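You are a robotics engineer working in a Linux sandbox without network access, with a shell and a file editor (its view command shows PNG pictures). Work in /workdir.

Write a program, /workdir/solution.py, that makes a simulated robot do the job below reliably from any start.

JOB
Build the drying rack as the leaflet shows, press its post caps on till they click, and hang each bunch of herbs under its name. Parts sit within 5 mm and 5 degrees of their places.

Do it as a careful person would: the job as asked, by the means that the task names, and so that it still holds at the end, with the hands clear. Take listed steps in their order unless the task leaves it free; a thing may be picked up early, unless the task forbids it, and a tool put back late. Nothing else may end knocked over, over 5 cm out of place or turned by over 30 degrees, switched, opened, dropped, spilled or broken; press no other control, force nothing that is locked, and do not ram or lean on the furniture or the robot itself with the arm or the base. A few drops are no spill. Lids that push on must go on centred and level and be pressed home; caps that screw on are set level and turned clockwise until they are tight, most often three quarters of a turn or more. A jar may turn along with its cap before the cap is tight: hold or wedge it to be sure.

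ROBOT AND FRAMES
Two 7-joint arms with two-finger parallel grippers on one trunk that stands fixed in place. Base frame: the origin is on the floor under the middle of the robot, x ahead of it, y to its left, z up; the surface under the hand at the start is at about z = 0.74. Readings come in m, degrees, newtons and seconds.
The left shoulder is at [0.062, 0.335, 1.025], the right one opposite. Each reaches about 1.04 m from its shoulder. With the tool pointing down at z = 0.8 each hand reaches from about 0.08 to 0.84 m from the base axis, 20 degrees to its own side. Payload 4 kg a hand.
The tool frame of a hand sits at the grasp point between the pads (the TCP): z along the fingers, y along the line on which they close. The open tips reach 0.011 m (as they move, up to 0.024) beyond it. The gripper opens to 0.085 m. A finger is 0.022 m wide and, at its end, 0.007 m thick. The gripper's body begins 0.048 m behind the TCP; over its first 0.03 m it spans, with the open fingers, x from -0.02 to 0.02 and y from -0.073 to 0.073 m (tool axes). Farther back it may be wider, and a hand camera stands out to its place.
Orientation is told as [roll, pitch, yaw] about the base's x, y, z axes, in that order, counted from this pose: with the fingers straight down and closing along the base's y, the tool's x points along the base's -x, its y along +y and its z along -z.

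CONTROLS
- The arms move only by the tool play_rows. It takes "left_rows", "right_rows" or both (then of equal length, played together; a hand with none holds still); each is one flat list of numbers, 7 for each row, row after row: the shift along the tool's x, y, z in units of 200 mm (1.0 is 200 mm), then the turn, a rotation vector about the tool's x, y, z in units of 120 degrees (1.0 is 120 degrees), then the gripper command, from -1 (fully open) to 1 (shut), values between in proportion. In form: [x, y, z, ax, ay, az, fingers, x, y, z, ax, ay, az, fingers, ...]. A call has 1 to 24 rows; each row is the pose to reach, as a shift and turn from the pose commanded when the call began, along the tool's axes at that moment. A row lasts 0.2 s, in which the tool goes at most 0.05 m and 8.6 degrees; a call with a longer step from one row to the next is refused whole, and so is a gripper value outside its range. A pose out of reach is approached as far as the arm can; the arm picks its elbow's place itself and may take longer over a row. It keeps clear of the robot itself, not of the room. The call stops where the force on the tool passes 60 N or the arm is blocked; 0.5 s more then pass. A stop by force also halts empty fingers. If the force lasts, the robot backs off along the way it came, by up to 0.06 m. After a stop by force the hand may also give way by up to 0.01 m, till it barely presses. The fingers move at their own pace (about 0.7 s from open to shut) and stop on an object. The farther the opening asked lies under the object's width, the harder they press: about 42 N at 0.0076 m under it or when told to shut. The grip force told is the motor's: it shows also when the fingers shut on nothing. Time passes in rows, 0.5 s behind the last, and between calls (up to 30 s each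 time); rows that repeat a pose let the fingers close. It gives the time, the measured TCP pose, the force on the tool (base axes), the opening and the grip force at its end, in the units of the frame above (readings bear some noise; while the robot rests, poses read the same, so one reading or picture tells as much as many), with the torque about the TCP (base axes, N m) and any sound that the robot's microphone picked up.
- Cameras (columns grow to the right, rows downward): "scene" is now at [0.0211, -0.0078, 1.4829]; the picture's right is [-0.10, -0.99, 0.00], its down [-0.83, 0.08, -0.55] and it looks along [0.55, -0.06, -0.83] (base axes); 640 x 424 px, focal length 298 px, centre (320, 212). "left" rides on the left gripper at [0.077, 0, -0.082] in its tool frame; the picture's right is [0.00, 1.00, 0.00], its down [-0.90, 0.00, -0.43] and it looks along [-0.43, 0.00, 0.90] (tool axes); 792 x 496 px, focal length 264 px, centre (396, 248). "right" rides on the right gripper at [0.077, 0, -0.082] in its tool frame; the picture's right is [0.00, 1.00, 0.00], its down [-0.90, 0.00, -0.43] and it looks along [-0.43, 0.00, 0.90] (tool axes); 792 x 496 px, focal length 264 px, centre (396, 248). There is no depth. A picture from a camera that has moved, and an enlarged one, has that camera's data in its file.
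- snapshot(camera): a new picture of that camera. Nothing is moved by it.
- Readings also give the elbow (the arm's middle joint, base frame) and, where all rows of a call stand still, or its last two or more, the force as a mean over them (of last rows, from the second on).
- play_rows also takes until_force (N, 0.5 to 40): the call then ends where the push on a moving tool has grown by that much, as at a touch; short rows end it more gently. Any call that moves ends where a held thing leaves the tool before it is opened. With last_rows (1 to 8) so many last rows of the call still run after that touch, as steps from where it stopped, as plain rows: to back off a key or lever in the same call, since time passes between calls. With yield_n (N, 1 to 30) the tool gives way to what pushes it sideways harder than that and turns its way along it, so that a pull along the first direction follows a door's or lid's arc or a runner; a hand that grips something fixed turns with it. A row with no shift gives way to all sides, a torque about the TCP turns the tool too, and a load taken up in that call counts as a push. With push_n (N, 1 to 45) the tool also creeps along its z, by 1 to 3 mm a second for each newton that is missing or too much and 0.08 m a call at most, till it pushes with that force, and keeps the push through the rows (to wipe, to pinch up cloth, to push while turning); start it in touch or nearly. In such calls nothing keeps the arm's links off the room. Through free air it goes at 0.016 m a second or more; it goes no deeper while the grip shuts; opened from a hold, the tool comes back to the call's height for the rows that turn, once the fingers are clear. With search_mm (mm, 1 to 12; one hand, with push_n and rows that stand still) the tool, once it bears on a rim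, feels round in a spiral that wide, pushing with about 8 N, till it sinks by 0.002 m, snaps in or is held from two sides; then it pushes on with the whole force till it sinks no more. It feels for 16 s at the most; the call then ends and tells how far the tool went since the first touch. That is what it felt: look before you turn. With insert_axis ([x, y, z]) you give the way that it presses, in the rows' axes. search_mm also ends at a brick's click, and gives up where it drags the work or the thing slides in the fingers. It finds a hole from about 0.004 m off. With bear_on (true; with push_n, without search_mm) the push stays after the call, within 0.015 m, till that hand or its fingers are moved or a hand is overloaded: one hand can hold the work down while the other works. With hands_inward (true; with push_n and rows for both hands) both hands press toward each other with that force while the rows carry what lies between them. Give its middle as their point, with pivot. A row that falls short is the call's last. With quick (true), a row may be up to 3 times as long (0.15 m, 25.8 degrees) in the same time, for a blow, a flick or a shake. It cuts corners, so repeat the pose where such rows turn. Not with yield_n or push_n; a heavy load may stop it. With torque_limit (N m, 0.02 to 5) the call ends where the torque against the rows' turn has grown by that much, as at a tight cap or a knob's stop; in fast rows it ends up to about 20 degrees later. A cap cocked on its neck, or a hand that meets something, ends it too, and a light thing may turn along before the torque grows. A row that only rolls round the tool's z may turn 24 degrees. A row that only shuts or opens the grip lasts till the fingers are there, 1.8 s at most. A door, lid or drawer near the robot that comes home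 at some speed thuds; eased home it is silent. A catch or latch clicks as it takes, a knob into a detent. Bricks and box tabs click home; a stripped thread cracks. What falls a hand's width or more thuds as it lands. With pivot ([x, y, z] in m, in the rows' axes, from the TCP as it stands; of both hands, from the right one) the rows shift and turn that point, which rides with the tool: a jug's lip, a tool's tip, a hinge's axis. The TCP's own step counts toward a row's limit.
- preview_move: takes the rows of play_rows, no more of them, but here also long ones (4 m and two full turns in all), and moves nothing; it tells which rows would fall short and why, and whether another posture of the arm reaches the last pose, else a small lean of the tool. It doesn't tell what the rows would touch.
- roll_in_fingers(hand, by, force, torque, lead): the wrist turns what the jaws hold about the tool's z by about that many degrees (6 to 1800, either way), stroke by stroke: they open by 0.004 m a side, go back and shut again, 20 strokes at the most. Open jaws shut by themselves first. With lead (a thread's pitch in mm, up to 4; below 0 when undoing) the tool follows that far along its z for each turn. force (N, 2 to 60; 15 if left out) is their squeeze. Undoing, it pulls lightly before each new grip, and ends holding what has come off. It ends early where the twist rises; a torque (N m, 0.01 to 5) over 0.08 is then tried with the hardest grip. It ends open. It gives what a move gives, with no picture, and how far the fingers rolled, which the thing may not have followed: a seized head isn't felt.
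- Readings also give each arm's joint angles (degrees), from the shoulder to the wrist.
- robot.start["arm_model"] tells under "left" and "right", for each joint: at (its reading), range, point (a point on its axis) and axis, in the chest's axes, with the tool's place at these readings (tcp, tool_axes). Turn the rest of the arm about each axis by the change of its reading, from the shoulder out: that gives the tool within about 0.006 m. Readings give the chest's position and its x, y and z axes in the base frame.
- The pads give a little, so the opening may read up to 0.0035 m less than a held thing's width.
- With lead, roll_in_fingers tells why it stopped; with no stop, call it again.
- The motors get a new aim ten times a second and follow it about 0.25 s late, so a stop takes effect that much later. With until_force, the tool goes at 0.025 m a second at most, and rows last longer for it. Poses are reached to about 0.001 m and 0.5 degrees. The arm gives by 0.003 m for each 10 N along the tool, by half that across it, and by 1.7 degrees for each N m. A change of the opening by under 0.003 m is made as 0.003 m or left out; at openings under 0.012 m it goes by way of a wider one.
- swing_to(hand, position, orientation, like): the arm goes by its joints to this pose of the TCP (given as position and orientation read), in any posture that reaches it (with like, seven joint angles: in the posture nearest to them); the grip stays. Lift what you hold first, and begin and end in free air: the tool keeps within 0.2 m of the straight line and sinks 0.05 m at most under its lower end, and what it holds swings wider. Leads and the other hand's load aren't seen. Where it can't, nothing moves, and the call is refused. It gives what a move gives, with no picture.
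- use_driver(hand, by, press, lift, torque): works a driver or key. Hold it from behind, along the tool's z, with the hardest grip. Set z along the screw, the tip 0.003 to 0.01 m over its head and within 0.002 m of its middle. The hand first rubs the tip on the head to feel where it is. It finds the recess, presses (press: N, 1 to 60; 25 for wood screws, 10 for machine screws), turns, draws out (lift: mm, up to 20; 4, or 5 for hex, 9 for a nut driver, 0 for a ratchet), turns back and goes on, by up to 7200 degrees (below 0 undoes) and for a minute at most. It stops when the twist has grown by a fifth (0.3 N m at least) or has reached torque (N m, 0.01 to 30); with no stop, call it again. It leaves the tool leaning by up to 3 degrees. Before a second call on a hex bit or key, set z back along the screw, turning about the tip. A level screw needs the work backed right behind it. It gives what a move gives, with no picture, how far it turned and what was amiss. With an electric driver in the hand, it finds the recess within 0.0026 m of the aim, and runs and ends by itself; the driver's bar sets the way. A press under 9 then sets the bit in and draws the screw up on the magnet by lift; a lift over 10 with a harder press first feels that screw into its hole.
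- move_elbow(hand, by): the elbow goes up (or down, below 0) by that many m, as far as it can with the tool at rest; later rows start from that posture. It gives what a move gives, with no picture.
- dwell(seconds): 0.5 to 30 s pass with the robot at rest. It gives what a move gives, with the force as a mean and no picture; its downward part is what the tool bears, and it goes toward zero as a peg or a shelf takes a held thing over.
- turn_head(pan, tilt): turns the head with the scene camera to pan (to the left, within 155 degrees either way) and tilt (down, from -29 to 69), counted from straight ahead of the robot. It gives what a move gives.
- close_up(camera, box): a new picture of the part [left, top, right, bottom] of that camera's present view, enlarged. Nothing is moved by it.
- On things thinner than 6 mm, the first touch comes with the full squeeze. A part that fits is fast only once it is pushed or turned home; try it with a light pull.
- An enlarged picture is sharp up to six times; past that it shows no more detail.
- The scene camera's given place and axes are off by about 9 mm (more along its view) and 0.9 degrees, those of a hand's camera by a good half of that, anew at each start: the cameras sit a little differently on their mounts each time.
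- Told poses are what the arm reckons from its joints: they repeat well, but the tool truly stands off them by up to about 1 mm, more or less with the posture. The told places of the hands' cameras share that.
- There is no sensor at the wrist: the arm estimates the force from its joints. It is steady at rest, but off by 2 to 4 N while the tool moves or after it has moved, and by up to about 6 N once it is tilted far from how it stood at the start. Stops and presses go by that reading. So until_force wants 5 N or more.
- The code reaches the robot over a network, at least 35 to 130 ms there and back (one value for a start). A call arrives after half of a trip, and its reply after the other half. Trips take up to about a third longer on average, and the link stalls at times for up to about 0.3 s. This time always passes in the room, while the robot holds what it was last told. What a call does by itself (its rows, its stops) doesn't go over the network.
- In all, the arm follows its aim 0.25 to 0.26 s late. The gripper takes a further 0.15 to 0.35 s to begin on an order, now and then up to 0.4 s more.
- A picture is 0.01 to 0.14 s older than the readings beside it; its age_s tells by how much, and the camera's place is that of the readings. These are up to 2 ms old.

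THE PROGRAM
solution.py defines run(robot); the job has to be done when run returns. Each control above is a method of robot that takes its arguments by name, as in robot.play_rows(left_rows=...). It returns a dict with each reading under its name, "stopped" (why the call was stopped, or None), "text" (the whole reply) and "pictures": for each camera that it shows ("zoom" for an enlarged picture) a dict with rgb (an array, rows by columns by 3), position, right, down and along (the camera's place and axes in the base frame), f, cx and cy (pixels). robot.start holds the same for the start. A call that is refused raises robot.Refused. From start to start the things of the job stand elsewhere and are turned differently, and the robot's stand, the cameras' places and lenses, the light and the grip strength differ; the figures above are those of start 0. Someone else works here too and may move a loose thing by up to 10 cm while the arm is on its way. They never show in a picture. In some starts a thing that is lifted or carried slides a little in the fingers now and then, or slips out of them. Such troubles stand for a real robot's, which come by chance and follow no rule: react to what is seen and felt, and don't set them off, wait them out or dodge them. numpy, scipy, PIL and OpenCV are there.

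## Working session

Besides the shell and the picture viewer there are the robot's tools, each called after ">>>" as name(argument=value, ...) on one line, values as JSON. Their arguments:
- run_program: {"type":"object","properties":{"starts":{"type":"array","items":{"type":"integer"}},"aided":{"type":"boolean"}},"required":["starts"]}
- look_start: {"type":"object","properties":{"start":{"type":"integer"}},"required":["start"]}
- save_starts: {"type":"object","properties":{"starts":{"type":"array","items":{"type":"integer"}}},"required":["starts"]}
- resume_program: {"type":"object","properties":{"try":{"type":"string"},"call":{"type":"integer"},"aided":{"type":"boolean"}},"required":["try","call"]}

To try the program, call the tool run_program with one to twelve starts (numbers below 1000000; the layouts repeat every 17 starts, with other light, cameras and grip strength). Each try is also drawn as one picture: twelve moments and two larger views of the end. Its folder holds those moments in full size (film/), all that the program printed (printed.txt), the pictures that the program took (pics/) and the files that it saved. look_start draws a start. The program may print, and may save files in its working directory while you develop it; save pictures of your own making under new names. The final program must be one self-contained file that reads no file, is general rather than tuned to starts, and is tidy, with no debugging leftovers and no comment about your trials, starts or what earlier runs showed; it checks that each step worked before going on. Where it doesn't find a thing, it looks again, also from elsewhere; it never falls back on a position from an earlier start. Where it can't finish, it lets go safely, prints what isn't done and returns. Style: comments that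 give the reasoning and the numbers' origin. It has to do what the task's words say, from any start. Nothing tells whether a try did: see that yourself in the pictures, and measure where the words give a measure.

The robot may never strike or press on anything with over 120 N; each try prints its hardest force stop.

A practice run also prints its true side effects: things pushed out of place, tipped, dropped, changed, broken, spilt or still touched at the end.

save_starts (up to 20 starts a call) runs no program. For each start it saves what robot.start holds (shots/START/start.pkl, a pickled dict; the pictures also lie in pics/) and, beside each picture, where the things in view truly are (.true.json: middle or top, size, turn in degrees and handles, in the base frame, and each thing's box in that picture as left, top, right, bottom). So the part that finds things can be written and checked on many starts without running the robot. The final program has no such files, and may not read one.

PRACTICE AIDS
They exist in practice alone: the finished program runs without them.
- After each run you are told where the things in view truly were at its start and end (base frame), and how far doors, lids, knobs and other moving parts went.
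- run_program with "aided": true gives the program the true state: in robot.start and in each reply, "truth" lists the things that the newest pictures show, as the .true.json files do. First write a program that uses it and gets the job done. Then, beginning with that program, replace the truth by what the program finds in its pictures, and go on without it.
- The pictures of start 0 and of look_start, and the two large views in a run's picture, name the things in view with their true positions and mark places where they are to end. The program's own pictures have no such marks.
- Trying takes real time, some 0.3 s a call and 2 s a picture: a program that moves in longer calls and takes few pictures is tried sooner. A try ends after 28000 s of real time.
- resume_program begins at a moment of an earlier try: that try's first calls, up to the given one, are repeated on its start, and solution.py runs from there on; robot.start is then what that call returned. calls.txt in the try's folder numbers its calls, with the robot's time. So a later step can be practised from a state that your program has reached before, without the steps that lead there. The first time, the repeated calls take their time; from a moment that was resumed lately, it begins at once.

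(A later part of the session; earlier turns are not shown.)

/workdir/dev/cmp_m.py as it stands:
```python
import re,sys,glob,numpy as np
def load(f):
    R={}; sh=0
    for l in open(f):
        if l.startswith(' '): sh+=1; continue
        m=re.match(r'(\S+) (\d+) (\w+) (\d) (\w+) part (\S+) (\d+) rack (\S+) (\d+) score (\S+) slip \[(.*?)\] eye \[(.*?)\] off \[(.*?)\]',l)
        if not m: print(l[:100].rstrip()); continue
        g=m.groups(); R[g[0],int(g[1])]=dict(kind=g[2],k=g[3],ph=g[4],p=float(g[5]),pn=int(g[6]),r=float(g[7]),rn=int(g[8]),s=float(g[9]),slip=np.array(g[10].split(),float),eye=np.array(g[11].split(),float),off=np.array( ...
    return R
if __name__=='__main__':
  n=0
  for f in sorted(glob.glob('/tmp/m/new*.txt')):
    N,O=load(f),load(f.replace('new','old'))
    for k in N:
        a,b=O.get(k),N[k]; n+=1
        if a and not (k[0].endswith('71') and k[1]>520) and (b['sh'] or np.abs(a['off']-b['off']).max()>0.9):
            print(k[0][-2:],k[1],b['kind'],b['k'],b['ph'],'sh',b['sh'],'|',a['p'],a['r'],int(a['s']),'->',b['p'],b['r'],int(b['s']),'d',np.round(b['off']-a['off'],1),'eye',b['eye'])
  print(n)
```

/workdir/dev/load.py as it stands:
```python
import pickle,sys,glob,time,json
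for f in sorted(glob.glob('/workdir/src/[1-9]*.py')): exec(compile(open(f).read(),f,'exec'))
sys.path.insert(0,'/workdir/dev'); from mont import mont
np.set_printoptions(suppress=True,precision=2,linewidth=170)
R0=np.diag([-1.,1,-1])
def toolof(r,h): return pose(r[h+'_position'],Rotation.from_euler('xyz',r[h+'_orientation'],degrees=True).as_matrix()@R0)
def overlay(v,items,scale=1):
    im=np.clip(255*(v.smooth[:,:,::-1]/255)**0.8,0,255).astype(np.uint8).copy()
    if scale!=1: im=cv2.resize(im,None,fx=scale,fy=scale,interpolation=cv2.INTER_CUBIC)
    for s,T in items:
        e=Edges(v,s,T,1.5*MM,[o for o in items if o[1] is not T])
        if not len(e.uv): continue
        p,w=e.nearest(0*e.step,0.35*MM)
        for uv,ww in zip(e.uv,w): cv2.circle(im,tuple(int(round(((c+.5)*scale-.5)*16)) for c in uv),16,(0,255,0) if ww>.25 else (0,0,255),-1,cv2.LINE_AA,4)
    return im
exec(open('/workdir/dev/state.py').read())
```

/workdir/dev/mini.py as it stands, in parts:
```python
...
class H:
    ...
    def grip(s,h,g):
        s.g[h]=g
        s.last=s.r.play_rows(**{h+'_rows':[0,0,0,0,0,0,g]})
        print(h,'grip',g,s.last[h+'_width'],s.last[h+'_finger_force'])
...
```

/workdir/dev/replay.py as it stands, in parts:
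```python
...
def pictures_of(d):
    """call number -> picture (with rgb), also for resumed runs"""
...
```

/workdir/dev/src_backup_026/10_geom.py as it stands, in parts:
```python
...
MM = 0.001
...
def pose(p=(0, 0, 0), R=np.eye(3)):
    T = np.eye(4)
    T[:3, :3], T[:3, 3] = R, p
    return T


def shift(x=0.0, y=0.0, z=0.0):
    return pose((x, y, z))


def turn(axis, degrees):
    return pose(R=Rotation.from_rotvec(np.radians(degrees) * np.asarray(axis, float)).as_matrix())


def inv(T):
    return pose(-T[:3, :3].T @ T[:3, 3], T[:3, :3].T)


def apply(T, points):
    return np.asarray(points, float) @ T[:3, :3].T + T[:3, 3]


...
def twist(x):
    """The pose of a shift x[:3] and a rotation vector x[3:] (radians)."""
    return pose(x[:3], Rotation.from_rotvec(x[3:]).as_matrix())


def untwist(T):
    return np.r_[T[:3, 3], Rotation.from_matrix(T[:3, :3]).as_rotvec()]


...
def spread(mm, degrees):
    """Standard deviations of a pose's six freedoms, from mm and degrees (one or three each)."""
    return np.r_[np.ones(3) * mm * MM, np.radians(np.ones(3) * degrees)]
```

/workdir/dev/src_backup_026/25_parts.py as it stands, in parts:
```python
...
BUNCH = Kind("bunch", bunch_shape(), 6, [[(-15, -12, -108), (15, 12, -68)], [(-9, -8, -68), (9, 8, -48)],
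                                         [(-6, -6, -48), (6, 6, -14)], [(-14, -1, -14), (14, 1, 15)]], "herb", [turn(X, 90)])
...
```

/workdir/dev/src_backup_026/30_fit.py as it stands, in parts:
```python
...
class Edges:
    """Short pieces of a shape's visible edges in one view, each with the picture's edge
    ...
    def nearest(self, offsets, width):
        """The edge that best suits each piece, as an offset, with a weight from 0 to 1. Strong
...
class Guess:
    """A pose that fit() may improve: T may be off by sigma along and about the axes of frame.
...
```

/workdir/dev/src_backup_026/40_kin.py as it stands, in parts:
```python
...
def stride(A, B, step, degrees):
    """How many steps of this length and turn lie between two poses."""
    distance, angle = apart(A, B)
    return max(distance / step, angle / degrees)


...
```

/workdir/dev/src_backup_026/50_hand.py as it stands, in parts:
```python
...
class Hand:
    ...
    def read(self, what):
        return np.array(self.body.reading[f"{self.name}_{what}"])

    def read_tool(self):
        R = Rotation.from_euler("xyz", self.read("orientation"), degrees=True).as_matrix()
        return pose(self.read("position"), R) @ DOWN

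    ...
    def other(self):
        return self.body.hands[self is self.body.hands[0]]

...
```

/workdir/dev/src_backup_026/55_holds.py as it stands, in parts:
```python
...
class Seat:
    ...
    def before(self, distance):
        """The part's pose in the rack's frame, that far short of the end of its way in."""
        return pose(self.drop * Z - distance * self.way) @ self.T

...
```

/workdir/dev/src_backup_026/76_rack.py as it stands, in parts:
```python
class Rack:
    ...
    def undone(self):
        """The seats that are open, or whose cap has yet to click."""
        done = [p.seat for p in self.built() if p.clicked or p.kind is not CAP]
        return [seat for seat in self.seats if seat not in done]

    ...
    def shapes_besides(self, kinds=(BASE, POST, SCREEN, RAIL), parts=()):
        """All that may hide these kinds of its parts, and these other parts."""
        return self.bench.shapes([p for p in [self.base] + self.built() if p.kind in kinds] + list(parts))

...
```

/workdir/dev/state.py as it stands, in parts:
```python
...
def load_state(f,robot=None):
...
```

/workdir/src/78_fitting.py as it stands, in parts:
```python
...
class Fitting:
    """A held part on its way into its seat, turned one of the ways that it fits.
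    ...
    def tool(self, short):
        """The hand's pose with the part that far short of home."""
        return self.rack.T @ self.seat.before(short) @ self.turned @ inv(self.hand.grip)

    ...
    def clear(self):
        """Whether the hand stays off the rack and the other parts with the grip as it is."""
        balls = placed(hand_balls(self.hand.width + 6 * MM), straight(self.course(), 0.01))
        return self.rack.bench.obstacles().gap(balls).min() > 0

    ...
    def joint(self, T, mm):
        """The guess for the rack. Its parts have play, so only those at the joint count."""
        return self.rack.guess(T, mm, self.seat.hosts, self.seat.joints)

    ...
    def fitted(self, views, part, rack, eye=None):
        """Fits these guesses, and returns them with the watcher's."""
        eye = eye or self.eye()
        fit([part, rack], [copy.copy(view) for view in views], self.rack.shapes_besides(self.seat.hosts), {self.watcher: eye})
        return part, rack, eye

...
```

```bash
cd /workdir && cat /tmp/brute.py; sed -n 295,330p src/80_build.py; sed -n 1,22p src/70_handling.py; cat src/10_geom.py | head -40; python3 dev/cmp_m.py; cat /tmp/m/new72.txt | cut -c1-170
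```

```text
def measure(self,mm,pushed=0.0):
    hand=self.hand; views=self.views(hand.tool@hand.grip); was,pads=hand.tool@hand.grip,hand.tool@shift(z=0.015)
    rng=np.random.default_rng(0); R=[]; roll=4.0 if self.part.kind is BUNCH else 0.7
    for i in range(250):
        T=pads@twist(rng.normal(size=6)*spread((1.5,0,1.5),(0,3,0)))@inv(pads)@was
        d=rng.normal(size=3)*2.5*MM; e=rng.normal(size=3)*(3,3,0.5)*MM
        eye=Guess(None,pose(d@views[1].T[:3,:3]),spread(1.0,0.15),np.eye(4))
        p,r,y=self.fitted(views,Guess(self.part.kind.shape,T,spread((1,.6,1),(roll,1.5,.7)),pads),self.joint(pose(d+e)@self.rack.T,1.5),eye)
        off=(apply(r.T@self.seat.before(0)@self.turned,self.tips)-apply(p.T,self.tips)).mean(0)@self.rack.T[:3,:3]/MM
        R.append((p.score+r.score,p,r,y,off))
    R.sort(key=lambda t:-t[0])
    for s,p,r,y,off in R[:12]: print(round(s),round(p.share,2),round(r.share,2),'off',off,'eye',untwist(y.T)/spread(1,1),'slip',(untwist(inv(pads)@p.T@inv(was)@pads)/spread(1,1))[[0,2,4]])
    s,p,r,y,off=R[0]; show(views,[p,r],self.rack.shapes_besides(self.seat.hosts),self.watcher,y); sys.exit()
Fitting.measure=measure
                self.rack.astray |= isinstance(trouble, Astray)

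    def stand_down(self):
        """Lays down whatever the hands hold, and takes them clear of the rack."""
        for hand in self.hands:
            with suppress(Trouble):
                if hand.load:
                    self.lay_aside(hand.load)
            with suppress(Trouble):
                if hand.load:  # no free place is in reach, so it goes down where it is
                    hand.feel((self.bench.level - hand.tool[2, 3]) * Z, 6, 4 * MM)
                    hand.let_go()
        for hand in self.hands + self.hands[:1]:  # the first may have to wait for the second
            with suppress(Trouble):
                self.park(hand)


def run(robot):
    builder = Builder(robot)
    try:
        builder.work()
        print("The rack is built and the herbs are hung.")
    except Trouble as trouble:
        print(f"Gave up: {trouble}. Not done: " + (", ".join(seat.name for seat in builder.rack.undone()) or "the last check") + ".")
    builder.stand_down()
# ---------------------------------------------------------------- looking about, taking and laying down

class Grasp:
    """A hand's way to take a part: grip is the part's pose in the tool frame, and opening how
    wide the fingers come down."""

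    def __init__(self, hand, grip, width, opening, cost):
        self.hand, self.grip, self.width, self.opening, self.cost = hand, grip, width, opening, cost

    def approach(self, T):
        tool = T @ inv(self.grip)
        return [tool @ shift(z=-0.08), tool]


class Handler:
    """Moves the hands about the table, and loose parts with them."""

    def __init__(self, robot):
        self.body = Body(robot)
        self.hands, self.bench, self.surveyed = self.body.hands, Bench(self.body), False

    def free_hands(self):
import copy
import itertools
from collections import Counter
from contextlib import suppress

import cv2
import numpy as np
from scipy.ndimage import binary_dilation, binary_fill_holes, binary_opening, distance_transform_edt, label
from scipy.optimize import linear_sum_assignment
from scipy.sparse import csr_matrix
from scipy.sparse.csgraph import dijkstra
from scipy.spatial.distance import cdist
from scipy.spatial.transform import Rotation

MM = 0.001
X, Y, Z = np.eye(3)


# ---------------------------------------------------------------- poses (4 x 4 matrices)

def pose(p=(0, 0, 0), R=np.eye(3)):
    T = np.eye(4)
    T[:3, :3], T[:3, 3] = R, p
    return T


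def shift(x=0.0, y=0.0, z=0.0):
    return pose((x, y, z))


def turn(axis, degrees):
    return pose(R=Rotation.from_rotvec(np.radians(degrees) * np.asarray(axis, float)).as_matrix())


def inv(T):
    return pose(-T[:3, :3].T @ T[:3, 3], T[:3, :3].T)


def apply(T, points):
    return np.asarray(points, float) @ T[:3, :3].T + T[:3, 3]
71 69 post 2 meas sh 1 | 0.96 0.49 80 -> 0.93 0.55 89 d [-0.6  0.1 -0.6] eye [0.5 2.1 2. ]
71 140 key 2 F sh 1 | 0.77 0.79 117 -> 0.77 0.77 118 d [ 0.   1.2 -0.1] eye [3.  0.9 0.4]
71 246 key 2 meas sh 1 | 0.77 0.88 128 -> 0.83 0.9 152 d [ 0.2  3.7 -2.2] eye [2.3 0.2 3.3]
71 250 key 2 aim sh 0 | 0.74 0.86 129 -> 0.82 0.95 158 d [ 0.2  4.6 -2.9] eye [2.4 0.3 3.4]
71 254 key 2 push sh 0 | 0.74 0.69 75 -> 0.88 0.73 106 d [ 0.2  4.5 -2.7] eye [2.2 0.4 3.4]
71 265 key 2 meas sh 0 | 0.74 0.87 125 -> 0.84 0.94 152 d [0.3 4.5 0. ] eye [2.4 0.5 3.8]
71 268 key 2 aim sh 0 | 0.73 0.84 111 -> 0.85 0.94 151 d [0.3 4.3 0. ] eye [2.5 0.6 3.8]
71 272 key 2 push sh 0 | 0.74 0.93 112 -> 0.86 0.94 140 d [0.1 3.5 0.2] eye [2.6 0.4 3.9]
71 275 key 2 push sh 0 | 0.58 0.64 33 -> 0.82 0.64 52 d [0.2 4.1 1.2] eye [2.7 0.5 3.9]
71 307 key 2 F sh 1 | 0.76 0.93 90 -> 0.77 0.93 108 d [ 0.1 -2.4  0.6] eye [ 1.  -1.1  3.2]
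71 323 key 2 push sh 0 | 0.74 0.57 49 -> 0.75 0.57 42 d [ 0.5 -1.3  1.2] eye [ 1.3 -1.3  3. ]
72 135 key 2 F sh 1 | 0.77 0.73 114 -> 0.78 0.73 119 d [-0.3  0.8  0.2] eye [ 3.  -0.2  0.2]
72 149 key 2 push sh 0 | 0.72 0.56 43 -> 0.72 0.58 55 d [ 0.2  0.7 -1.2] eye [ 2.4 -0.2  0.7]
72 241 key 2 meas sh 1 | 0.74 0.92 116 -> 0.81 0.95 132 d [-0.1  3.1 -0.6] eye [ 2.7 -0.7  2.3]
72 247 key 2 aim sh 0 | 0.77 0.92 121 -> 0.83 0.95 135 d [-0.1  2.5 -0.6] eye [ 2.6 -0.8  2.3]
72 474 bunch 2 F sh 2 | 0.78 0.7 98 -> 0.78 0.76 118 d [-0.6  0.4  1. ] eye [-0.6  1.2 -2.3]
72 478 bunch 2 meas sh 1 | 0.79 0.7 109 -> 0.7 0.84 136 d [0.  1.8 1.2] eye [ 2.5  1.2 -0.5]
72 482 bunch 2 push sh 0 | 0.76 0.66 106 -> 0.68 0.86 158 d [0.1 1.7 1. ] eye [ 2.5  1.  -0.5]
72 485 bunch 2 push sh 0 | 0.62 0.73 102 -> 0.64 0.88 152 d [0.2 0.5 2.8] eye [ 2.6  1.1 -0.5]
72 623 bunch 2 F sh 1 | 0.64 0.77 128 -> 0.61 0.77 125 d [-1.1 -0.3 -3.9] eye [-0.3 -5.2 -2.1]
72 627 bunch 2 meas sh 0 | 0.76 0.86 146 -> 0.75 0.8 137 d [-1.6  0.4 -3.7] eye [-0.4 -5.4 -2.1]
72 632 bunch 2 push sh 0 | 0.64 0.84 139 -> 0.55 0.82 128 d [-1.   0.4 -2.8] eye [-0.4 -5.2 -2.1]
72 635 bunch 2 push sh 0 | 0.65 0.88 130 -> 0.62 0.83 127 d [-0.1  0.7 -4.5] eye [-0.5 -5.1 -2.3]
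72 677 bunch 2 F sh 2 | 0.7 0.54 67 -> 0.77 0.67 96 d [-5.9  0.3 -0.1] eye [2.2 0.3 1.9]
72 681 bunch 2 meas sh 0 | 0.62 0.59 80 -> 0.71 0.77 119 d [-5.8  0.1  0.2] eye [2.2 0.3 2. ]
72 685 bunch 2 aim sh 0 | 0.68 0.62 94 -> 0.72 0.81 127 d [-5.2  2.5 -2.1] eye [2.  0.3 2. ]
72 689 bunch 2 aim sh 0 | 0.72 0.61 93 -> 0.78 0.77 129 d [-5.2  2.  -2.5] eye [2.  0.3 2.1]
73 70 post 2 meas sh 1 | 0.91 0.59 70 -> 0.91 0.61 82 d [-0.5  0.1 -0.7] eye [0.1 2.4 3.1]
73 171 key 2 meas sh 1 | 0.65 0.77 93 -> 0.72 0.74 112 d [-0.1  0.3  0. ] eye [ 0.6 -2.  -4. ]
73 184 key 2 push sh 0 | 0.69 0.52 47 -> 0.75 0.56 42 d [-1.5 -1.4  0.4] eye [ 0.8 -1.7 -3.7]
73 251 key 2 F sh 1 | 0.7 0.8 95 -> 0.73 0.89 118 d [ 0.1  4.2 -0.9] eye [ 3.  -0.5  2.6]
73 255 key 2 meas sh 0 | 0.71 0.9 115 -> 0.78 0.93 134 d [-0.1  0.4 -1.2] eye [ 3.  -0.5  2.7]
73 259 key 2 aim sh 0 | 0.77 0.89 116 -> 0.85 0.92 130 d [ 0.  -0.1 -1. ] eye [ 3.1 -0.4  2.7]
73 266 key 2 push sh 0 | 0.67 0.8 54 -> 0.73 0.81 56 d [ 1.  -1.  -2.2] eye [ 3.  -0.3  2.9]
73 284 key 2 F sh 1 | 0.78 0.79 83 -> 0.71 0.84 96 d [-0.7 -0.7 -0.6] eye [ 0.2 -2.4  1.3]
73 299 key 2 push sh 0 | 0.73 0.48 35 -> 0.76 0.49 35 d [ 0.8 -1.2  0.1] eye [ 0.5 -2.1  1.3]
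73 302 key 2 push sh 0 | 0.74 0.45 31 -> 0.77 0.47 32 d [ 0.3 -1.3  0.1] eye [ 0.4 -2.1  1.2]
73 489 cap 2 F sh 1 | 0.64 0.73 47 -> 0.73 0.73 51 d [-0.2  1.2  0.5] eye [-3.4 -0.6 -1.6]
73 505 cap 2 aim sh 0 | 0.7 0.88 68 -> 0.69 0.87 67 d [-0.1  1.   0.4] eye [-3.4 -0.2 -1.6]
73 510 cap 2 push sh 0 | 0.74 0.87 66 -> 0.73 0.88 66 d [0.  1.3 0.4] eye [-3.4 -0.2 -1.6]
73 687 bunch 2 F sh 2 | 0.76 0.65 106 -> 0.81 0.68 117 d [ 0.2 -0.2  0.1] eye [-0.8  2.2  1.8]
73 691 bunch 2 meas sh 0 | 0.83 0.58 79 -> 0.8 0.67 133 d [ 0.5 -3.8  0.4] eye [-0.6  2.4  2. ]
73 695 bunch 2 aim sh 0 | 0.78 0.59 89 -> 0.8 0.68 133 d [ 0.5 -3.6  0.6] eye [-0.3  2.4  2. ]
73 699 bunch 2 push sh 0 | 0.83 0.6 103 -> 0.82 0.69 141 d [ 0.4 -3.2  1. ] eye [0.1 2.4 2.1]
73 702 bunch 2 push sh 0 | 0.76 0.62 108 -> 0.75 0.72 155 d [ 0.4 -3.6  1.3] eye [0.5 2.3 2.1]
75 102 post 2 meas sh 0 | 0.89 0.57 84 -> 0.88 0.62 81 d [ 0.3 -0.1 -1.2] eye [-0.4  1.2  0.8]
75 254 key 2 F sh 1 | 0.77 0.87 121 -> 0.74 0.88 125 d [-0.1 -0.4  0.9] eye [ 1.8 -0.9  3.1]
75 692 bunch 2 F sh 1 | 0.7 0.71 140 -> 0.79 0.78 161 d [-0.2 -0.8 -1.1] eye [0.3 0.  2.9]
75 696 bunch 2 meas sh 0 | 0.66 0.71 145 -> 0.74 0.88 204 d [ 0.  -0.8 -1. ] eye [0.2 0.1 3. ]
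80 158 key 2 meas sh 1 | 0.74 0.76 148 -> 0.74 0.79 164 d [-0.1  1.  -0.1] eye [ 2.2 -0.3  0.2]
80 220 screen 2 meas sh 1 | 0.76 0.88 134 -> 0.76 0.85 152 d [ 0.9 -2.5  0.2] eye [ 0.3 -0.9 -3.1]
80 225 screen 2 push sh 0 | 0.74 0.81 109 -> 0.75 0.78 137 d [ 0.1 -2.3  0.8] eye [ 0.3 -0.7 -3. ]
80 230 screen 2 push sh 0 | 0.86 0.78 83 -> 0.91 0.77 88 d [ 1.4 -1.9  1.4] eye [ 0.2 -0.5 -2.9]
82 195 screen 2 F sh 1 | 0.65 0.71 78 -> 0.66 0.59 82 d [ 0.3 -1.8  0.5] eye [-1.4  0.6 -2.2]
82 202 screen 2 meas sh 0 | 0.67 0.74 82 -> 0.67 0.66 76 d [ 0.3 -1.2  0.6] eye [-1.2  0.5 -2.1]
82 240 key 2 F sh 2 | 0.8 0.82 95 -> 0.73 0.83 94 d [ 0.5 -0.3 -0.6] eye [ 3.2 -1.7  3.5]
83 129 key 2 F sh 1 | 0.72 0.78 124 -> 0.72 0.78 125 d [-0.1  0.1  0.1] eye [ 3.6 -0.4 -0.5]
83 349 screen 2 F sh 1 | 0.59 0.72 58 -> 0.66 0.74 65 d [ 0.9 -0.4  0.9] eye [-0.6  0.7 -2.8]
83 381 screen 2 push sh 0 | 0.78 0.59 76 -> 0.79 0.65 73 d [0.3 1.2 0.1] eye [-0.6  0.9 -2.7]
84 100 post 2 meas sh 1 | 0.86 0.64 73 -> 0.87 0.68 84 d [ 0.2 -0.1  0. ] eye [0.4 1.7 3.4]
84 165 key 2 F sh 1 | 0.86 0.7 113 -> 0.81 0.82 133 d [ 0.1 -1.  -0.3] eye [0.8 0.8 4.1]
84 264 key 2 F sh 1 | 0.88 0.83 107 -> 0.76 0.87 119 d [-0.5 -4.7  0.9] eye [0.1 0.1 4.8]
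84 268 key 2 meas sh 0 | 0.86 0.84 110 -> 0.81 0.89 128 d [ 0.1 -1.   0.4] eye [0.1 0.3 4.9]
84 329 key 2 meas sh 1 | 0.85 0.71 98 -> 0.74 0.9 118 d [ 0.1 -0.7 -0.4] eye [0.1 0.4 4.7]
84 338 key 2 push sh 0 | 0.82 0.52 44 -> 0.82 0.63 54 d [-1.3 -0.5  1.3] eye [-0.1  0.6  4.8]
84 639 bunch 2 F sh 1 | 0.69 0.72 107 -> 0.7 0.72 112 d [-0.1 -0.5  1. ] eye [-0.1 -1.4  0.6]
605
026_start72 66 post 2 F part 0.86 162 rack 0.62 68 score 65 slip [-0.1  0.1  0.1  0.1  0.1  0.1] eye [-0.5  0.5  1.1] off [ -0.2   0.5 -71.4] 1.8 
026_start72 69 post 2 meas part 0.89 184 rack 0.58 105 score 82 slip [ 0.1  0.  -0.1  0.1 -0.   0. ] eye [-0.6  0.4  1.2] off [  0.5   0.2 -40.9] 1.6 
026_start72 72 post 2 aim part 0.86 191 rack 0.6 104 score 86 slip [ 0.   0.  -0.1  0.   0.   0. ] eye [-0.6  0.4  1.3] off [  0.4   0.1 -34.4] 1.6 
026_start72 77 post 2 push part 0.88 176 rack 0.63 134 score 82 slip [ 0.4  0.  -0.1  0.1 -0.   0. ] eye [-0.8  0.2  1.3] off [  0.3  -0.2 -19.8] 1.1 
026_start72 80 post 2 push part 0.87 154 rack 0.62 171 score 77 slip [ 0.3  0.  -0.1 -0.1 -0.  -0. ] eye [-1.   0.1  1.3] off [ 0.4 -0.2  0.6] 1.1 
026_start72 102 post 2 F part 0.89 167 rack 0.64 73 score 64 slip [-0.1  0.1  0.2 -0.1  0.1 -0.2] eye [0.2 0.8 0.8] off [ -0.7   0.8 -70.2] 1.9 
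026_start72 108 post 2 meas part 0.88 189 rack 0.65 97 score 78 slip [ 0.1  0.1 -0.1  0.1  0.   0. ] eye [0.1 0.8 0.9] off [ -0.1  -0.5 -42.3] 1.7 
026_start72 112 post 2 push part 0.9 183 rack 0.66 125 score 80 slip [ 0.2 -0.  -0.1 -0.1 -0.  -0. ] eye [0.  0.8 0.9] off [  0.4   0.1 -19.9] 1.2 
026_start72 115 post 2 push part 0.91 160 rack 0.6 176 score 69 slip [-0.2 -0.1  0.2 -0.  -0.   0.1] eye [0.5 0.8 1. ] off [-0.3  0.2  0.4] 1.2 
    [3. 0. 0.] 25.5 74.5 37.6 79.9
026_start72 135 key 2 F part 0.78 178 rack 0.73 354 score 119 slip [ 0.4 -0.  -0.1  0.  -0.2  0.3] eye [ 3.  -0.2  0.2] off [-0.1 86.2 -2.1] 2.4 
026_start72 141 key 2 meas part 0.76 188 rack 0.74 379 score 118 slip [-0.4 -0.2  0.4 -0.9 -0.4  0.3] eye [ 2.8 -0.3  0.3] off [ 0.8 54.4 -0.1] 2.4 
026_start72 146 key 2 push part 0.83 169 rack 0.8 366 score 139 slip [ 0.3 -0.2 -0.5 -1.1 -0.5 -0. ] eye [ 2.5 -0.2  0.6] off [ 0.1 33.5 -0.9] 2.1 
026_start72 149 key 2 push part 0.72 131 rack 0.58 355 score 55 slip [ 0.2  0.1 -0.4  0.4  0.8  0.9] eye [ 2.4 -0.2  0.7] off [ 0.2  0.2 -0.6] 2.2 
026_start72 167 key 2 F part 0.82 182 rack 0.79 319 score 139 slip [ 0.9 -0.2 -0.8 -0.3  0.1  0.6] eye [ 1.4 -0.2 -0.1] off [-0.8 84.4 -0.3] 2.7 
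026_start72 170 key 2 meas part 0.85 208 rack 0.78 355 score 145 slip [-0.  -0.  -0.1 -0.2 -0.1  0.1] eye [ 1.5 -0.1 -0.1] off [ 0.5 53.8  0.2] 2.3 
026_start72 175 key 2 push part 0.89 192 rack 0.76 358 score 124 slip [-0.1  0.   0.1 -0.2 -0.4 -0.1] eye [1.  0.2 0.3] off [ 0.4 32.8 -0.9] 2.0 
026_start72 178 key 2 push part 0.83 144 rack 0.67 348 score 90 slip [ 0.3  0.  -0.4  0.7  0.4  0.7] eye [0.5 0.  0.6] off [-0.9  1.  -0.7] 2.3 
026_start72 202 screen 2 F part 0.73 345 rack 0.78 91 score 107 slip [-0.3  0.2 -0.4 -0.3  0.1 -0.2] eye [-0.5  0.5 -1.3] off [   2.7   -2.6 -249.8] 2.6 
026_start72 206 screen 2 meas part 0.79 346 rack 0.82 72 score 119 slip [-0.1 -0.  -0.1 -0.  -0.   0. ] eye [-0.5  0.5 -1.5] off [   0.6   -0.2 -223.8] 1.9 
026_start72 212 screen 2 push part 0.79 333 rack 0.71 45 score 98 slip [ 0.  -0.1 -0.1 -0.2 -0.   0. ] eye [-0.5  0.7 -1.7] off [  -0.1    0.2 -167.9] 1.2 
026_start72 217 screen 2 push part 0.81 245 rack 0.82 72 score 103 slip [ 0.2  0.1  0.8  0.6 -0.1  0.1] eye [-0.6  0.7 -1.8] off [-0.5  0.4  1.1] 1.1 
026_start72 237 key 2 F part 0.69 176 rack 0.89 207 score 108 slip [ 0.2 -0.2 -0.4 -0.7  0.3  0.6] eye [-0.1 -0.8  0.8] off [ 0.1 82.7  1.6] 2.3 
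    [3. 0. 0.] 35.7 80.5 46.2 86.9
026_start72 241 key 2 meas part 0.81 190 rack 0.95 212 score 132 slip [-0.1  0.1  0.3  0.1 -0.3  0.1] eye [ 2.7 -0.7  2.3] off [ 0.5 56.2 -0.5] 2.0 
026_start72 247 key 2 aim part 0.83 195 rack 0.95 207 score 135 slip [ 0.1 -0.   0.1 -0.1  0.  -0.1] eye [ 2.6 -0.8  2.3] off [-0.3 49.5 -0.7] 1.9 
026_start72 250 key 2 aim part 0.81 193 rack 0.93 207 score 137 slip [ 0.3  0.  -0.4  0.4 -0.1 -0.1] eye [ 2.6 -0.9  2.3] off [ 0.5 48.9 -0.7] 2.1 
026_start72 255 key 2 push part 0.86 174 rack 0.9 181 score 124 slip [ 0.  -0.   0.  -0.2 -0.3 -0.4] eye [ 2.6 -0.8  2.4] off [-0.1 32.9 -0.2] 1.6 
026_start72 258 key 2 push part 0.72 138 rack 0.69 132 score 53 slip [ 0.   0.  -0.2  0.3  0.2  0.3] eye [ 2.5 -0.7  2.5] off [-0.3  0.5  0.6] 1.7 
026_start72 277 key 2 F part 0.87 143 rack 0.9 158 score 101 slip [ 1.  -0.1 -1.2  0.2 -0.   0. ] eye [-0.  -0.5  0.5] off [ 0.5 79.6 -3.4] 2.2 
026_start72 281 key 2 meas part 0.86 149 rack 0.88 185 score 119 slip [ 0.2 -0.1 -0.3 -0.2  0.2  0. ] eye [ 0.2 -0.4  0.6] off [ 0.7 54.9 -0.1] 1.9 
026_start72 284 key 2 aim part 0.87 155 rack 0.92 193 score 125 slip [ 0.2 -0.1 -0.3 -0.3  0.1  0.1] eye [ 0.2 -0.3  0.7] off [ 0.1 45.3  0.3] 2.0 
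026_start72 288 key 2 push part 0.83 139 rack 0.91 185 score 114 slip [-0.1  0.   0.1 -0.1 -0.2 -0.3] eye [ 0.3 -0.4  0.8] off [ 0.1 33.7 -0. ] 1.5 
026_start72 291 key 2 push part 0.73 101 rack 0.47 139 score 28 slip [-0.3 -0.   0.2  0.1 -0.1  0.5] eye [ 0.4 -0.5  0.7] off [ 0.3  0.7 -1.2] 1.7 
026_start72 312 screen 2 F part 0.76 327 rack 0.72 76 score 97 slip [ 0.2 -0.2 -0.6  0.2  0.  -0. ] eye [ 0.  -0.4  0.3] off [   1.9   -6.4 -209.5] 2.5 
026_start72 316 screen 2 meas part 0.8 329 rack 0.92 52 score 100 slip [ 0.   0.  -0.1  0.   0.  -0. ] eye [ 0.  -0.4  0.3] off [  -0.    -0.1 -182.1] 1.9 
026_start72 325 screen 2 push part 0.75 323 rack 0.81 43 score 87 slip [ 0.1 -0.   0.1 -0.1 -0.1  0. ] eye [ 0.2 -0.4  0.2] off [   1.    -0.1 -125.6] 1.3 
026_start72 329 screen 2 push part 0.83 252 rack 0.75 44 score 92 slip [-0.1 -0.   0.5 -0.3  0.1  0.1] eye [ 0.1 -0.4  0.3] off [ 0.6 -1.   1.5] 1.1 
026_start72 350 rail 2 F part 0.78 663 rack 0.79 87 score 214 slip [-0.1 -0.   0.1  0.3 -0.1  0. ] eye [0.2 0.5 1.5] off [ -1.    1.6 -68.5] 3.2 
026_start72 357 rail 2 meas part 0.8 658 rack 0.84 79 score 228 slip [-0.  -0.  -0.   0.1  0.   0. ] eye [0.4 0.6 1.5] off [  0.3   0.3 -41.4] 2.5 
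026_start72 365 rail 2 push part 0.8 647 rack 0.92 53 score 229 slip [-0.  -0.  -0.   0.1 -0.   0. ] eye [0.2 0.5 1.5] off [  0.6   0.2 -17. ] 1.6 
026_start72 368 rail 2 push part 0.78 614 rack 0.76 50 score 203 slip [-0.  0.  0. -0.  0.  0.] eye [0.3 0.5 1.6] off [ 0.4 -0.2  0.1] 1.6 
026_start72 390 cap 2 F part 0.73 49 rack 0.84 305 score 118 slip [ 0.4  0.  -0.7 -0.   0.3 -0.1] eye [ 1.1 -0.8 -1.6] off [  1.9   0.6 -45.4] 2.2 
026_start72 394 cap 2 meas part 0.76 58 rack 0.91 319 score 135 slip [ 0.1 -0.  -0.1 -0.   0.1 -0. ] eye [ 1.  -0.7 -1.7] off [  0.4   0.6 -18.5] 1.9 
026_start72 398 cap 2 push part 0.8 64 rack 0.96 311 score 149 slip [-0.1  0.   0.2 -0.1  0.  -0.1] eye [ 0.9 -0.8 -1.7] off [0.1 0.3 0.6] 1.3 
026_start72 434 cap 2 F part 0.72 50 rack 0.84 360 score 116 slip [ 0.2 -0.  -0.5 -0.   0.3 -0.1] eye [ 1.3 -0.5 -0.4] off [  1.8  -0.1 -46.6] 2.4 
026_start72 438 cap 2 meas part 0.74 57 rack 0.88 372 score 145 slip [ 0.1  0.  -0.1  0.  -0.1 -0. ] eye [ 1.7 -0.8 -0.5] off [  0.3   0.2 -17.5] 2.1 
026_start72 442 cap 2 push part 0.75 44 rack 0.78 355 score 131 slip [-0.1 -0.2 -0.   0.  -0.7  0. ] eye [ 1.6 -0.8 -0.5] off [-0.3 -0.2  0. ] 1.4 
    [0. 0. 3.] 23.8 64.5 27.6 76.5
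    [0. 3. 0.] 27.6 76.5 34.6 82.9
026_start72 474 bunch 2 F part 0.78 143 rack 0.76 342 score 118 slip [-0.6  0.   0.3 -2.  -1.   0.3] eye [-0.6  1.2 -2.3] off [-0.  57.7  4.9] 2.2 
    [3. 0. 0.] 34.9 90.1 28.7 113.5
026_start72 478 bunch 2 meas part 0.7 145 rack 0.84 362 score 136 slip [-1.1 -0.3  0.8  5.5 -2.6 -0.4] eye [ 2.5  1.2 -0.5] off [-0.3 33.9  0.6] 2.2 
026_start72 482 bunch 2 push part 0.68 140 rack 0.86 405 score 158 slip [-0.   0.   0.   0.8  0.2 -0.4] eye [ 2.5  1.  -0.5] off [ 0.7 14.   1.4] 1.8 
026_start72 485 bunch 2 push part 0.64 118 rack 0.88 390 score 152 slip [-0.5  0.3  3.1 -8.1  4.8  0.1] eye [ 2.6  1.1 -0.5] off [1.1 0.3 2.7] 1.7 
026_start72 505 bunch 2 F part 0.73 103 rack 0.88 340 score 137 slip [ 1.1  0.2 -0.1 -4.2 -0.9 -0.4] eye [ 0.9 -0.1  0.4] off [ 0.1 63.3  0.8] 2.6 
026_start72 508 bunch 2 meas part 0.73 102 rack 0.93 336 score 152 slip [-0.8 -0.  -0.5  3.5  2.6  0.1] eye [ 0.9 -0.2  0.4] off [ 0.2 31.4 -0.7] 2.1 
026_start72 512 bunch 2 push part 0.71 90 rack 0.93 352 score 152 slip [ 0.   0.  -0.2  0.7 -0.1  0.6] eye [ 0.9 -0.2  0.5] off [ 0.3 12.4  0.2] 1.8 
026_start72 515 bunch 2 push part 0.82 82 rack 0.96 343 score 161 slip [ 0.6 -0.  -0.3 -0.9  0.8 -0.6] eye [ 1.1 -0.3  0.6] off [ 0.2 -0.5  0.2] 1.6 
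026_start72 539 bunch 2 F part 0.74 138 rack 0.82 468 score 167 slip [-1.8  0.6  3.3 -1.6 -1.1 -0.6] eye [ 0.8  0.6 -0.3] off [-0.4 55.5  4.3] 2.8 
026_start72 542 bunch 2 meas part 0.75 145 rack 0.88 534 score 207 slip [-0.2  0.1  0.3  0.2 -0.1 -0.1] eye [ 1.1  0.8 -0.2] off [ 0.1 32.2  0.1] 2.4 
026_start72 547 bunch 2 push part 0.71 140 rack 0.89 574 score 222 slip [-0.3 -0.   0.2 -0.5 -0.4  0.2] eye [ 1.3  0.6 -0.2] off [ 0.4 11.9  0.1] 2.0 
026_start72 550 bunch 2 push part 0.69 126 rack 0.91 576 score 234 slip [-0.2  0.1  0.4  0.  -0.1 -0. ] eye [ 1.5  0.5 -0.2] off [0.1 0.3 0.3] 1.9 
026_start72 575 bunch 2 F part 0.65 114 rack 0.78 433 score 129 slip [-5.   0.1  2.9 -1.7 -0.9  1. ] eye [ 0.7  0.5 -0.2] off [-0.3 59.2  5. ] 2.8 
026_start72 578 bunch 2 meas part 0.72 140 rack 0.79 488 score 156 slip [-0.2 -0.   0.1 -0.  -0.2  0.1] eye [ 0.7  0.4 -0.2] off [ 0.3 31.7 -0.4] 2.4 
026_start72 582 bunch 2 push part 0.73 127 rack 0.91 517 score 168 slip [ 2.7 -0.2 -0.1 -0.  -0.8 -0.5] eye [ 0.7  0.4 -0.2] off [ 0.9 10.4 -2.4] 2.0 
026_start72 585 bunch 2 push part 0.69 116 rack 0.89 532 score 180 slip [ 0.2 -0.1  0.  -0.5  0.2 -0.1] eye [ 0.8  0.4 -0.2] off [ 0.7 -0.2 -2.8] 1.8 
    [-0. -0. -3.] -2.8 114.2 12.6 112.1
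026_start72 623 bunch 2 F part 0.61 102 rack 0.77 349 score 125 slip [-3.1  0.1  1.8  3.2  2.6  0.1] eye [-0.3 -5.2 -2.1] off [ 0.1 54.9 -5.6] 2.2 
026_start72 627 bunch 2 meas part 0.75 102 rack 0.8 346 score 137 slip [ 0.4  0.   0.6  0.8 -1.7 -0.1] eye [-0.4 -5.4 -2.1] off [-1.1 33.1 -3.7] 2.1 
026_start72 632 bunch 2 push part 0.55 93 rack 0.82 343 score 128 slip [-0.4 -0.3  0.5 -4.1  1.6  0.2] eye [-0.4 -5.2 -2.1] off [ 3.6 11.  -3.4] 1.8 
026_start72 635 bunch 2 push part 0.62 85 rack 0.83 343 score 127 slip [ 1.3 -0.2 -1.3 -1.8  2.9 -0.1] eye [-0.5 -5.1 -2.3] off [ 4.   0.5 -1.4] 1.6 
    [-3. -0. -0.] 16.5 40.6 20.9 51.0
    [0. 3. 0.] 20.9 51.0 17.2 65.8
026_start72 677 bunch 2 F part 0.77 124 rack 0.67 326 score 96 slip [-0.8  0.1  1.2 -1.7 -2.   0.5] eye [2.2 0.3 1.9] off [-5.3 59.1  0.6] 2.1 
026_start72 681 bunch 2 meas part 0.71 137 rack 0.77 360 score 119 slip [-0.1  0.   1.1 -0.9  2.7  0.2] eye [2.2 0.3 2. ] off [-6.1 33.   1.4] 2.2 
026_start72 685 bunch 2 aim part 0.72 140 rack 0.81 379 score 127 slip [-0.1  0.  -0.1 -0.4 -0.3  0. ] eye [2.  0.3 2. ] off [-6.2 24.8  0.1] 2.1 
026_start72 689 bunch 2 aim part 0.78 139 rack 0.77 386 score 129 slip [-0.1  0.   0.3 -0.1  0.1  0.2] eye [2.  0.3 2.1] off [-5.1 26.4 -1.4] 2.2 
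026_start72 694 bunch 2 push part 0.77 138 rack 0.83 384 score 142 slip [-0.   0.  -0.1 -0.1  0.   0.2] eye [1.9 0.4 2. ] off [-3.8 20.7 -2.4] 1.8 
026_start72 697 bunch 2 reac part 0.7 138 rack 0.74 392 score 117 slip [ 0.2 -0.   0.2 -0.1  0.7  0.1] eye [1.9 0.4 2.1] off [-4.6 31.2 -2.8] 2.3 
026_start72 703 bunch 2 meas part 0.8 139 rack 0.77 374 score 126 slip [-0.1  0.  -0.1  0.7 -0.4 -0.6] eye [1.8 0.5 2.1] off [ 0.  33.2  0.3] 2.2 
026_start72 709 bunch 2 aim part 0.75 139 rack 0.79 396 score 137 slip [-0.2 -0.1  0.2 -0.4 -0.2  0.5] eye [1.9 0.5 2.2] off [-0.1 25.  -0.3] 2.2 
026_start72 712 bunch 2 aim part 0.76 138 rack 0.82 396 score 143 slip [-0.1  0.  -0.1  0.1 -0.  -0.2] eye [1.8 0.5 2.3] off [ 0.2 24.2 -0.1] 2.2 
026_start72 715 bunch 2 push part 0.66 128 rack 0.81 412 score 146 slip [-0.1  0.1 -0.3  0.1 -0.5 -0.2] eye [1.7 0.5 2.3] off [ 0.4 11.6  0.4] 1.7 
026_start72 718 bunch 2 push part 0.66 111 rack 0.81 384 score 130 slip [ 0.1 -0.2  0.1  1.8  0.2 -0.6] eye [1.7 0.6 2.4] off [ 0.3 -0.3  0.8] 1.6 
```

```bash
cd /workdir && cat dev/replay.py dev/state.py; ls runs | tail -30; ls runs/023_start* -d | head -20; ls runs/023_start$(ls -d runs/023_start* | head -1 | sed 's/.*start//') | head
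```

```text
exec(open('/workdir/dev/load.py').read())
import os
def note(*a): print(*[round(float(x),2) if isinstance(x,(float,np.floating)) else x for x in a],flush=True)
class End(Exception): pass
def load_run(d):
    start,L=pickle.load(open(d+'/log.pkl','rb'))
    for k,p in start['pictures'].items(): p['rgb']=cv2.imread(f'{d}/pics/000_{k}.png')[:,:,::-1]
    files=[f for f in sorted(glob.glob(d+'/pics/*.png'),key=lambda f:(int(f.split('/')[-1].split('_')[0]),f)) if '/000_' not in f]; i=0
    for n,kw,r in L:
        for p in r.get('pictures',{}).values(): p['file']=files[i]; i+=1
    return start,L
class Replay:
    class Refused(Exception): pass
    def __init__(s,d): s.start,s.L=load_run(d); s.i=0
    def __getattr__(s,name):
        def f(**kw):
            if s.i>=len(s.L): raise End('log ends')
            n,k,r=s.L[s.i]; s.i+=1
            if n!=name: raise End(f'call {s.i}: {name} but log has {n}')
            if 'refused' in r: raise s.Refused(r['refused'])
            r=dict(r); r['pictures']={a:dict(p,rgb=cv2.imread(p['file'])[:,:,::-1]) for a,p in r['pictures'].items()}
            return r
        return f
def all_views(d):
    """every picture of a run as a View, with the body's state at that moment"""
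    R=Replay(d); body=Body(R); out=[]
    for n,kw,r in R.L:
        if 'refused' in r: R.i+=1; continue
        if n in('snapshot','close_up'):
            cam=body.scene if kw['camera']=='scene' else body.hands[kw['camera']=='right'].camera
            rep=body.call(n); p=list(rep['pictures'].values())[0]
            if cam.hand: cam.hand.tool=camera_pose(p)@inv(cam.told)
            v=View(cam,p,np.eye(4),cam.blocked()); v.tool=cam.hand.tool if cam.hand else None; v.width=cam.hand.width if cam.hand else None; v.call=R.i; out.append(v)
        else: body.call(n)
    return body,out
def pictures_of(d):
    """call number -> picture (with rgb), also for resumed runs"""
    start,L=pickle.load(open(d+'/log.pkl','rb'))
    files=sorted(glob.glob(d+'/pics/*.png'),key=lambda f:(int(f.split('/')[-1].split('_')[0]),f)); n=sum(len(r.get('pictures',{})) for _,_,r in L); files=files[len(files)-n:]
    base=min(int(f.split('_')[-1][:-4]) for f in glob.glob(d+'/state_*.pkl')) if not os.path.exists(d+'/pics/000_scene.png') else 0
    pics={}; i=0
    for k,(n,kw,r) in enumerate(L):
        for p in r.get('pictures',{}).values():
            p['file']=files[i]; p['camera']=kw.get('camera'); pics[k+base+1]=p; i+=1
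    return pics
def view_of(b,p):
    p['rgb']=cv2.imread(p['file'])[:,:,::-1]
    cam=b.body.scene if p['camera']=='scene' else b.hands[p['camera']=='right'].camera
    v=View(cam,p,cam.mount); v.tool=camera_pose(p)@inv(cam.told); return v
import pickle as _pk, io as _io, types as _ty, os as _os
def _get(name): return globals()[name]
def _none(): return None
class _P(_pk.Pickler):
    def persistent_id(s,o):
        if isinstance(o,Kind): return ('g',o.name.upper())
        if isinstance(o,type) and globals().get(o.__name__) is o and o.__module__==Kind.__module__: return ('g',o.__name__)
        if isinstance(o,_ty.FunctionType) and o.__module__==Kind.__module__: return ('n',)
        if type(o).__name__ in('_Proxy','Replay'): return ('r',)
class _U(_pk.Unpickler):
    def persistent_load(s,p): return globals()[p[1]] if p[0]=='g' else s.robot if p[0]=='r' else None
def dump_state(b,f):
    for c in [b.body.scene]+[h.camera for h in b.hands]: c.first.smooth=None
    b.body.reading={k:v for k,v in b.body.reading.items() if k!='pictures'}
    _P(open(f,'wb')).dump(b)
def load_state(f,robot=None):
    u=_U(open(f,'rb')); u.robot=robot; b=u.load()
    new=leaflet()
    if not hasattr(b,'rack'): b.rack=Rack(b.bench); del b.seats
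    b.body.sound=''; vars(b).setdefault('surveyed',True); vars(b).setdefault('roomy',None); vars(b).setdefault('sited',True)
    for p in b.bench.parts:
        if p.seat: p.seat=[s for s in new if s.name==p.seat.name][0]
        for k,v in vars(Part(p.kind,p.T)).items(): vars(p).setdefault(k,v)
    for o,fresh in ((b.bench,Bench(b.body)),(b.rack,Rack(b.bench))):
        for k,v in vars(fresh).items(): vars(o).setdefault(k,v)
    b.rack.seats=new
    for h in b.hands:
        if not hasattr(h,'parks'):
            h.parks=[shift(x,y*h.side,z)@turn(Z,180+yaw*h.side)@DOWN for x,y,z,yaw in ((0.32,0.52,1.08,45),(0.1,0.72,1.12,80))]
            h.parked=Obstacles([],np.concatenate([h.limbs(h.chain.postures(h.parks[1])[0])],axis=1)[0])
    return b
022_start26
023_start34
023_start36
023_start39
023_start40
023_start42
023_start47
023_start48
023_start50
024_start39
025_start39
025_start48
025_start52
025_start54
025_start55
025_start58
025_start60
025_start61
025_start62
025_start63
025_start66
025_start67
026_start71
026_start72
026_start73
026_start75
026_start80
026_start82
026_start83
026_start84
runs/023_start34
runs/023_start36
runs/023_start39
runs/023_start40
runs/023_start42
runs/023_start47
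runs/023_start48
runs/023_start50
calls.txt
film
film.png
fit_0064.jpg
fit_0066.jpg
fit_0070.jpg
fit_0074.jpg
fit_0077.jpg
fit_0081.jpg
fit_0099.jpg
```

```bash
cd /workdir && cat > dev/t_b.py <<'EOF'
"""t_b.py out method.py|- runs...: the first measurement of every watched fitting, by one method"""
import os
os.environ['OMP_NUM_THREADS']=os.environ['OPENBLAS_NUM_THREADS']='1'
exec(open('/workdir/dev/replay.py').read())
import re
cv2.setNumThreads(1)
class Feed:
    class Refused(Exception): pass
    def __getattr__(s,name):
        def f(camera,box=None):
            p=s.pics[camera]; p=dict(p,rgb=cv2.imread(p['file'])[:,:,::-1]); return {'pictures':{'zoom':p,camera:p}}
        return f
feed=Feed(); last={}
def note(*a): last[a[0]]=a
def show(views,guesses,others=(),watcher=None,eye=None): last['show']=(views,guesses,others,watcher,eye)
def draw(name):
    views,guesses,others,watcher,eye=last['show']; ims=[]
    for v in views:
        v=copy.copy(v)
        if v.camera is watcher: v.T=v.T@eye.T
        im=np.clip(255*(v.smooth[:,:,::-1]/255)**0.8,0,255).astype(np.uint8).copy()
        for g in guesses:
            e=Edges(v,g.shape,g.T,1.5*MM,[(o.shape,o.T) for o in guesses if o is not g]+list(others),g.keep)
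            if len(e.uv):
                for uv,ww in zip(e.uv,e.nearest(0*e.step,0.35*MM)[1]): cv2.circle(im,tuple(int(round(c*16)) for c in uv),16,(0,255,0) if ww>.25 else (0,0,255),-1,cv2.LINE_AA,4)
        ims.append(im)
    cv2.imwrite(name,np.hstack(ims))
if sys.argv[2]!='-': exec(open(sys.argv[2]).read())
out=open(sys.argv[1],'a')
for d in sys.argv[3:]:
    only=None
    if ':' in d: d,only=d.split(':'); only=[int(x) for x in only.split(',')]
    start,L=pickle.load(open(d+'/log.pkl','rb')); pics=pictures_of(d)
    notes=[(int(l.split()[0][1:]),l.split()[2:]) for l in open(d+'/notes.txt') if re.match(r'\[\d+ \d+s\] ',l)]
    fresh=False
    for n,w in notes:
        if w[0]=='CHECKPOINT': state=n; fresh=True
        if w[0]=='measure' and fresh:
            fresh=False; k=int(w[1])
            if k!=2 or (only and n not in only): continue
            own=pics[n-1]; B=load_state(f'{d}/state_{state}.pkl',feed); hand=B.hands[own['camera']=='right']; seat=B.rack.undone()[0]
            B.body.reading=[r for _,_,r in L[:n] if 'time' in r][-1]
            for h in B.hands: h.tool=h.read_tool()
            F=min((Fitting(B.rack,hand,seat,t) for t in seat.turns),key=lambda f:stride(f.tool(seat.depth+0.04),hand.tool,0.01,5))
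            F.watcher=hand.other.camera; feed.pics={pics[i]['camera']:pics[i] for i in (n-1,n)}
            t=time.process_time(); res=''; g0=hand.grip.copy(); last.clear()
            try: F.measure(2.0)
            except Trouble as e: res=str(e)
            if 'show' not in last: continue
            p,r=last['show'][1]; y=last['show'][4]
            off=(apply(r.T@seat.before(0)@F.turned,F.tips)-apply(p.T,F.tips)).mean(0)@B.rack.T[:3,:3]/MM
            slip=untwist(shift(z=-0.015)@inv(hand.tool)@p.T@inv(g0)@shift(z=0.015))/spread(1,1)
            f=lambda v:' '.join('%.1f'%x for x in v)
            print(d[5:],n,seat.kind.name,'%.2f'%p.share,p.shown,'%.2f'%r.share,r.shown,'%.1f %.1f'%(p.score,r.score),f(off),f(untwist(y.T)/spread(1,1)),f(slip),'%.1f'%(time.process_time()-t),'#',res,file=out,flush=True)
            if os.environ.get('PIC'): draw(f'/tmp/fit_{os.environ["PIC"]}_{n}.jpg')
EOF
mkdir -p /tmp/b && cat > /tmp/b/brute.py <<'EOF'
def measure(self,mm,pushed=0.0):
    hand=self.hand; views=self.views(hand.tool@hand.grip); was,pads=hand.tool@hand.grip,hand.tool@shift(z=0.015)
    rng=np.random.default_rng(0); R=[]; roll=4.0 if self.part.kind is BUNCH else 0.7
    def one(T,K,E):
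        p,r,y=self.fitted(views,Guess(self.part.kind.shape,T,spread((1,.6,1),(roll,1.5,.7)),pads),self.joint(K,1.5),Guess(None,E,spread(1.0,0.15),np.eye(4)))
        x=untwist(y.T)/spread(1,1); s=untwist(inv(pads)@p.T@inv(was)@pads)/spread(1,1)
        R.append((p.score+r.score-0.5*np.sum((x/(2,2,2,.3,.3,.3))**2)-0.5*np.sum((s/(5,.8,5,roll*2,10,1.2))**2),p,r,y))
    for i in range(60):
        T=pads@twist(rng.normal(size=6)*spread((1.5,0,1.5),(0,3,0)))@inv(pads)@was
        d=rng.normal(size=3)*2.5*MM; e=rng.normal(size=3)*(3,3,0.5)*MM
        one(T,pose(d+e)@self.rack.T,pose(d@views[1].T[:3,:3]))
    for i in range(90):
        R.sort(key=lambda t:-t[0]); s,p,r,y=R[rng.integers(1+(90-i)//12)]
        d=rng.normal(size=3)*2*MM; a,b,c=rng.random(3)<0.5; dp=d@pads[:3,:3]*(1,0,1)
        one(pads@pose(a*dp)@turn(Y,a*rng.normal()*2)@inv(pads)@p.T,pose(b*d)@r.T,pose(c*d@views[1].T[:3,:3])@y.T)
    R.sort(key=lambda t:-t[0])
    s,p,r,y=R[0]; show(views,[p,r],self.rack.shapes_besides(self.seat.hosts),self.watcher,y)
Fitting.measure=measure
EOF
rm -f /tmp/b/*.txt; timeout 300 python3 dev/t_b.py /tmp/b/test.txt /tmp/b/brute.py runs/026_start72:623,677; cat /tmp/b/test.txt; head -c 600 dev/load.py
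```

```text
026_start72 623 bunch 0.69 102 0.84 346 21.5 124.8 -3.9 55.4 -1.6 0.6 -0.5 1.2 -0.0 -0.1 0.4 -3.4 0.2 2.7 3.8 1.1 0.2 19.0 # 
026_start72 677 bunch 0.78 124 0.66 329 30.1 70.7 -5.9 58.9 0.2 2.4 0.7 3.6 0.2 -0.2 0.6 -0.5 0.1 0.7 -1.7 -2.0 0.7 17.2 # 
import pickle,sys,glob,time,json
for f in sorted(glob.glob('/workdir/src/[1-9]*.py')): exec(compile(open(f).read(),f,'exec'))
sys.path.insert(0,'/workdir/dev'); from mont import mont
np.set_printoptions(suppress=True,precision=2,linewidth=170)
R0=np.diag([-1.,1,-1])
def toolof(r,h): return pose(r[h+'_position'],Rotation.from_euler('xyz',r[h+'_orientation'],degrees=True).as_matrix()@R0)
def overlay(v,items,scale=1):
    im=np.clip(255*(v.smooth[:,:,::-1]/255)**0.8,0,255).astype(np.uint8).copy()
    if scale!=1: im=cv2.resize(im,None,fx=scale,fy=scale,interpolation=cv2.INTER_CUBIC)
    for s,T i
```

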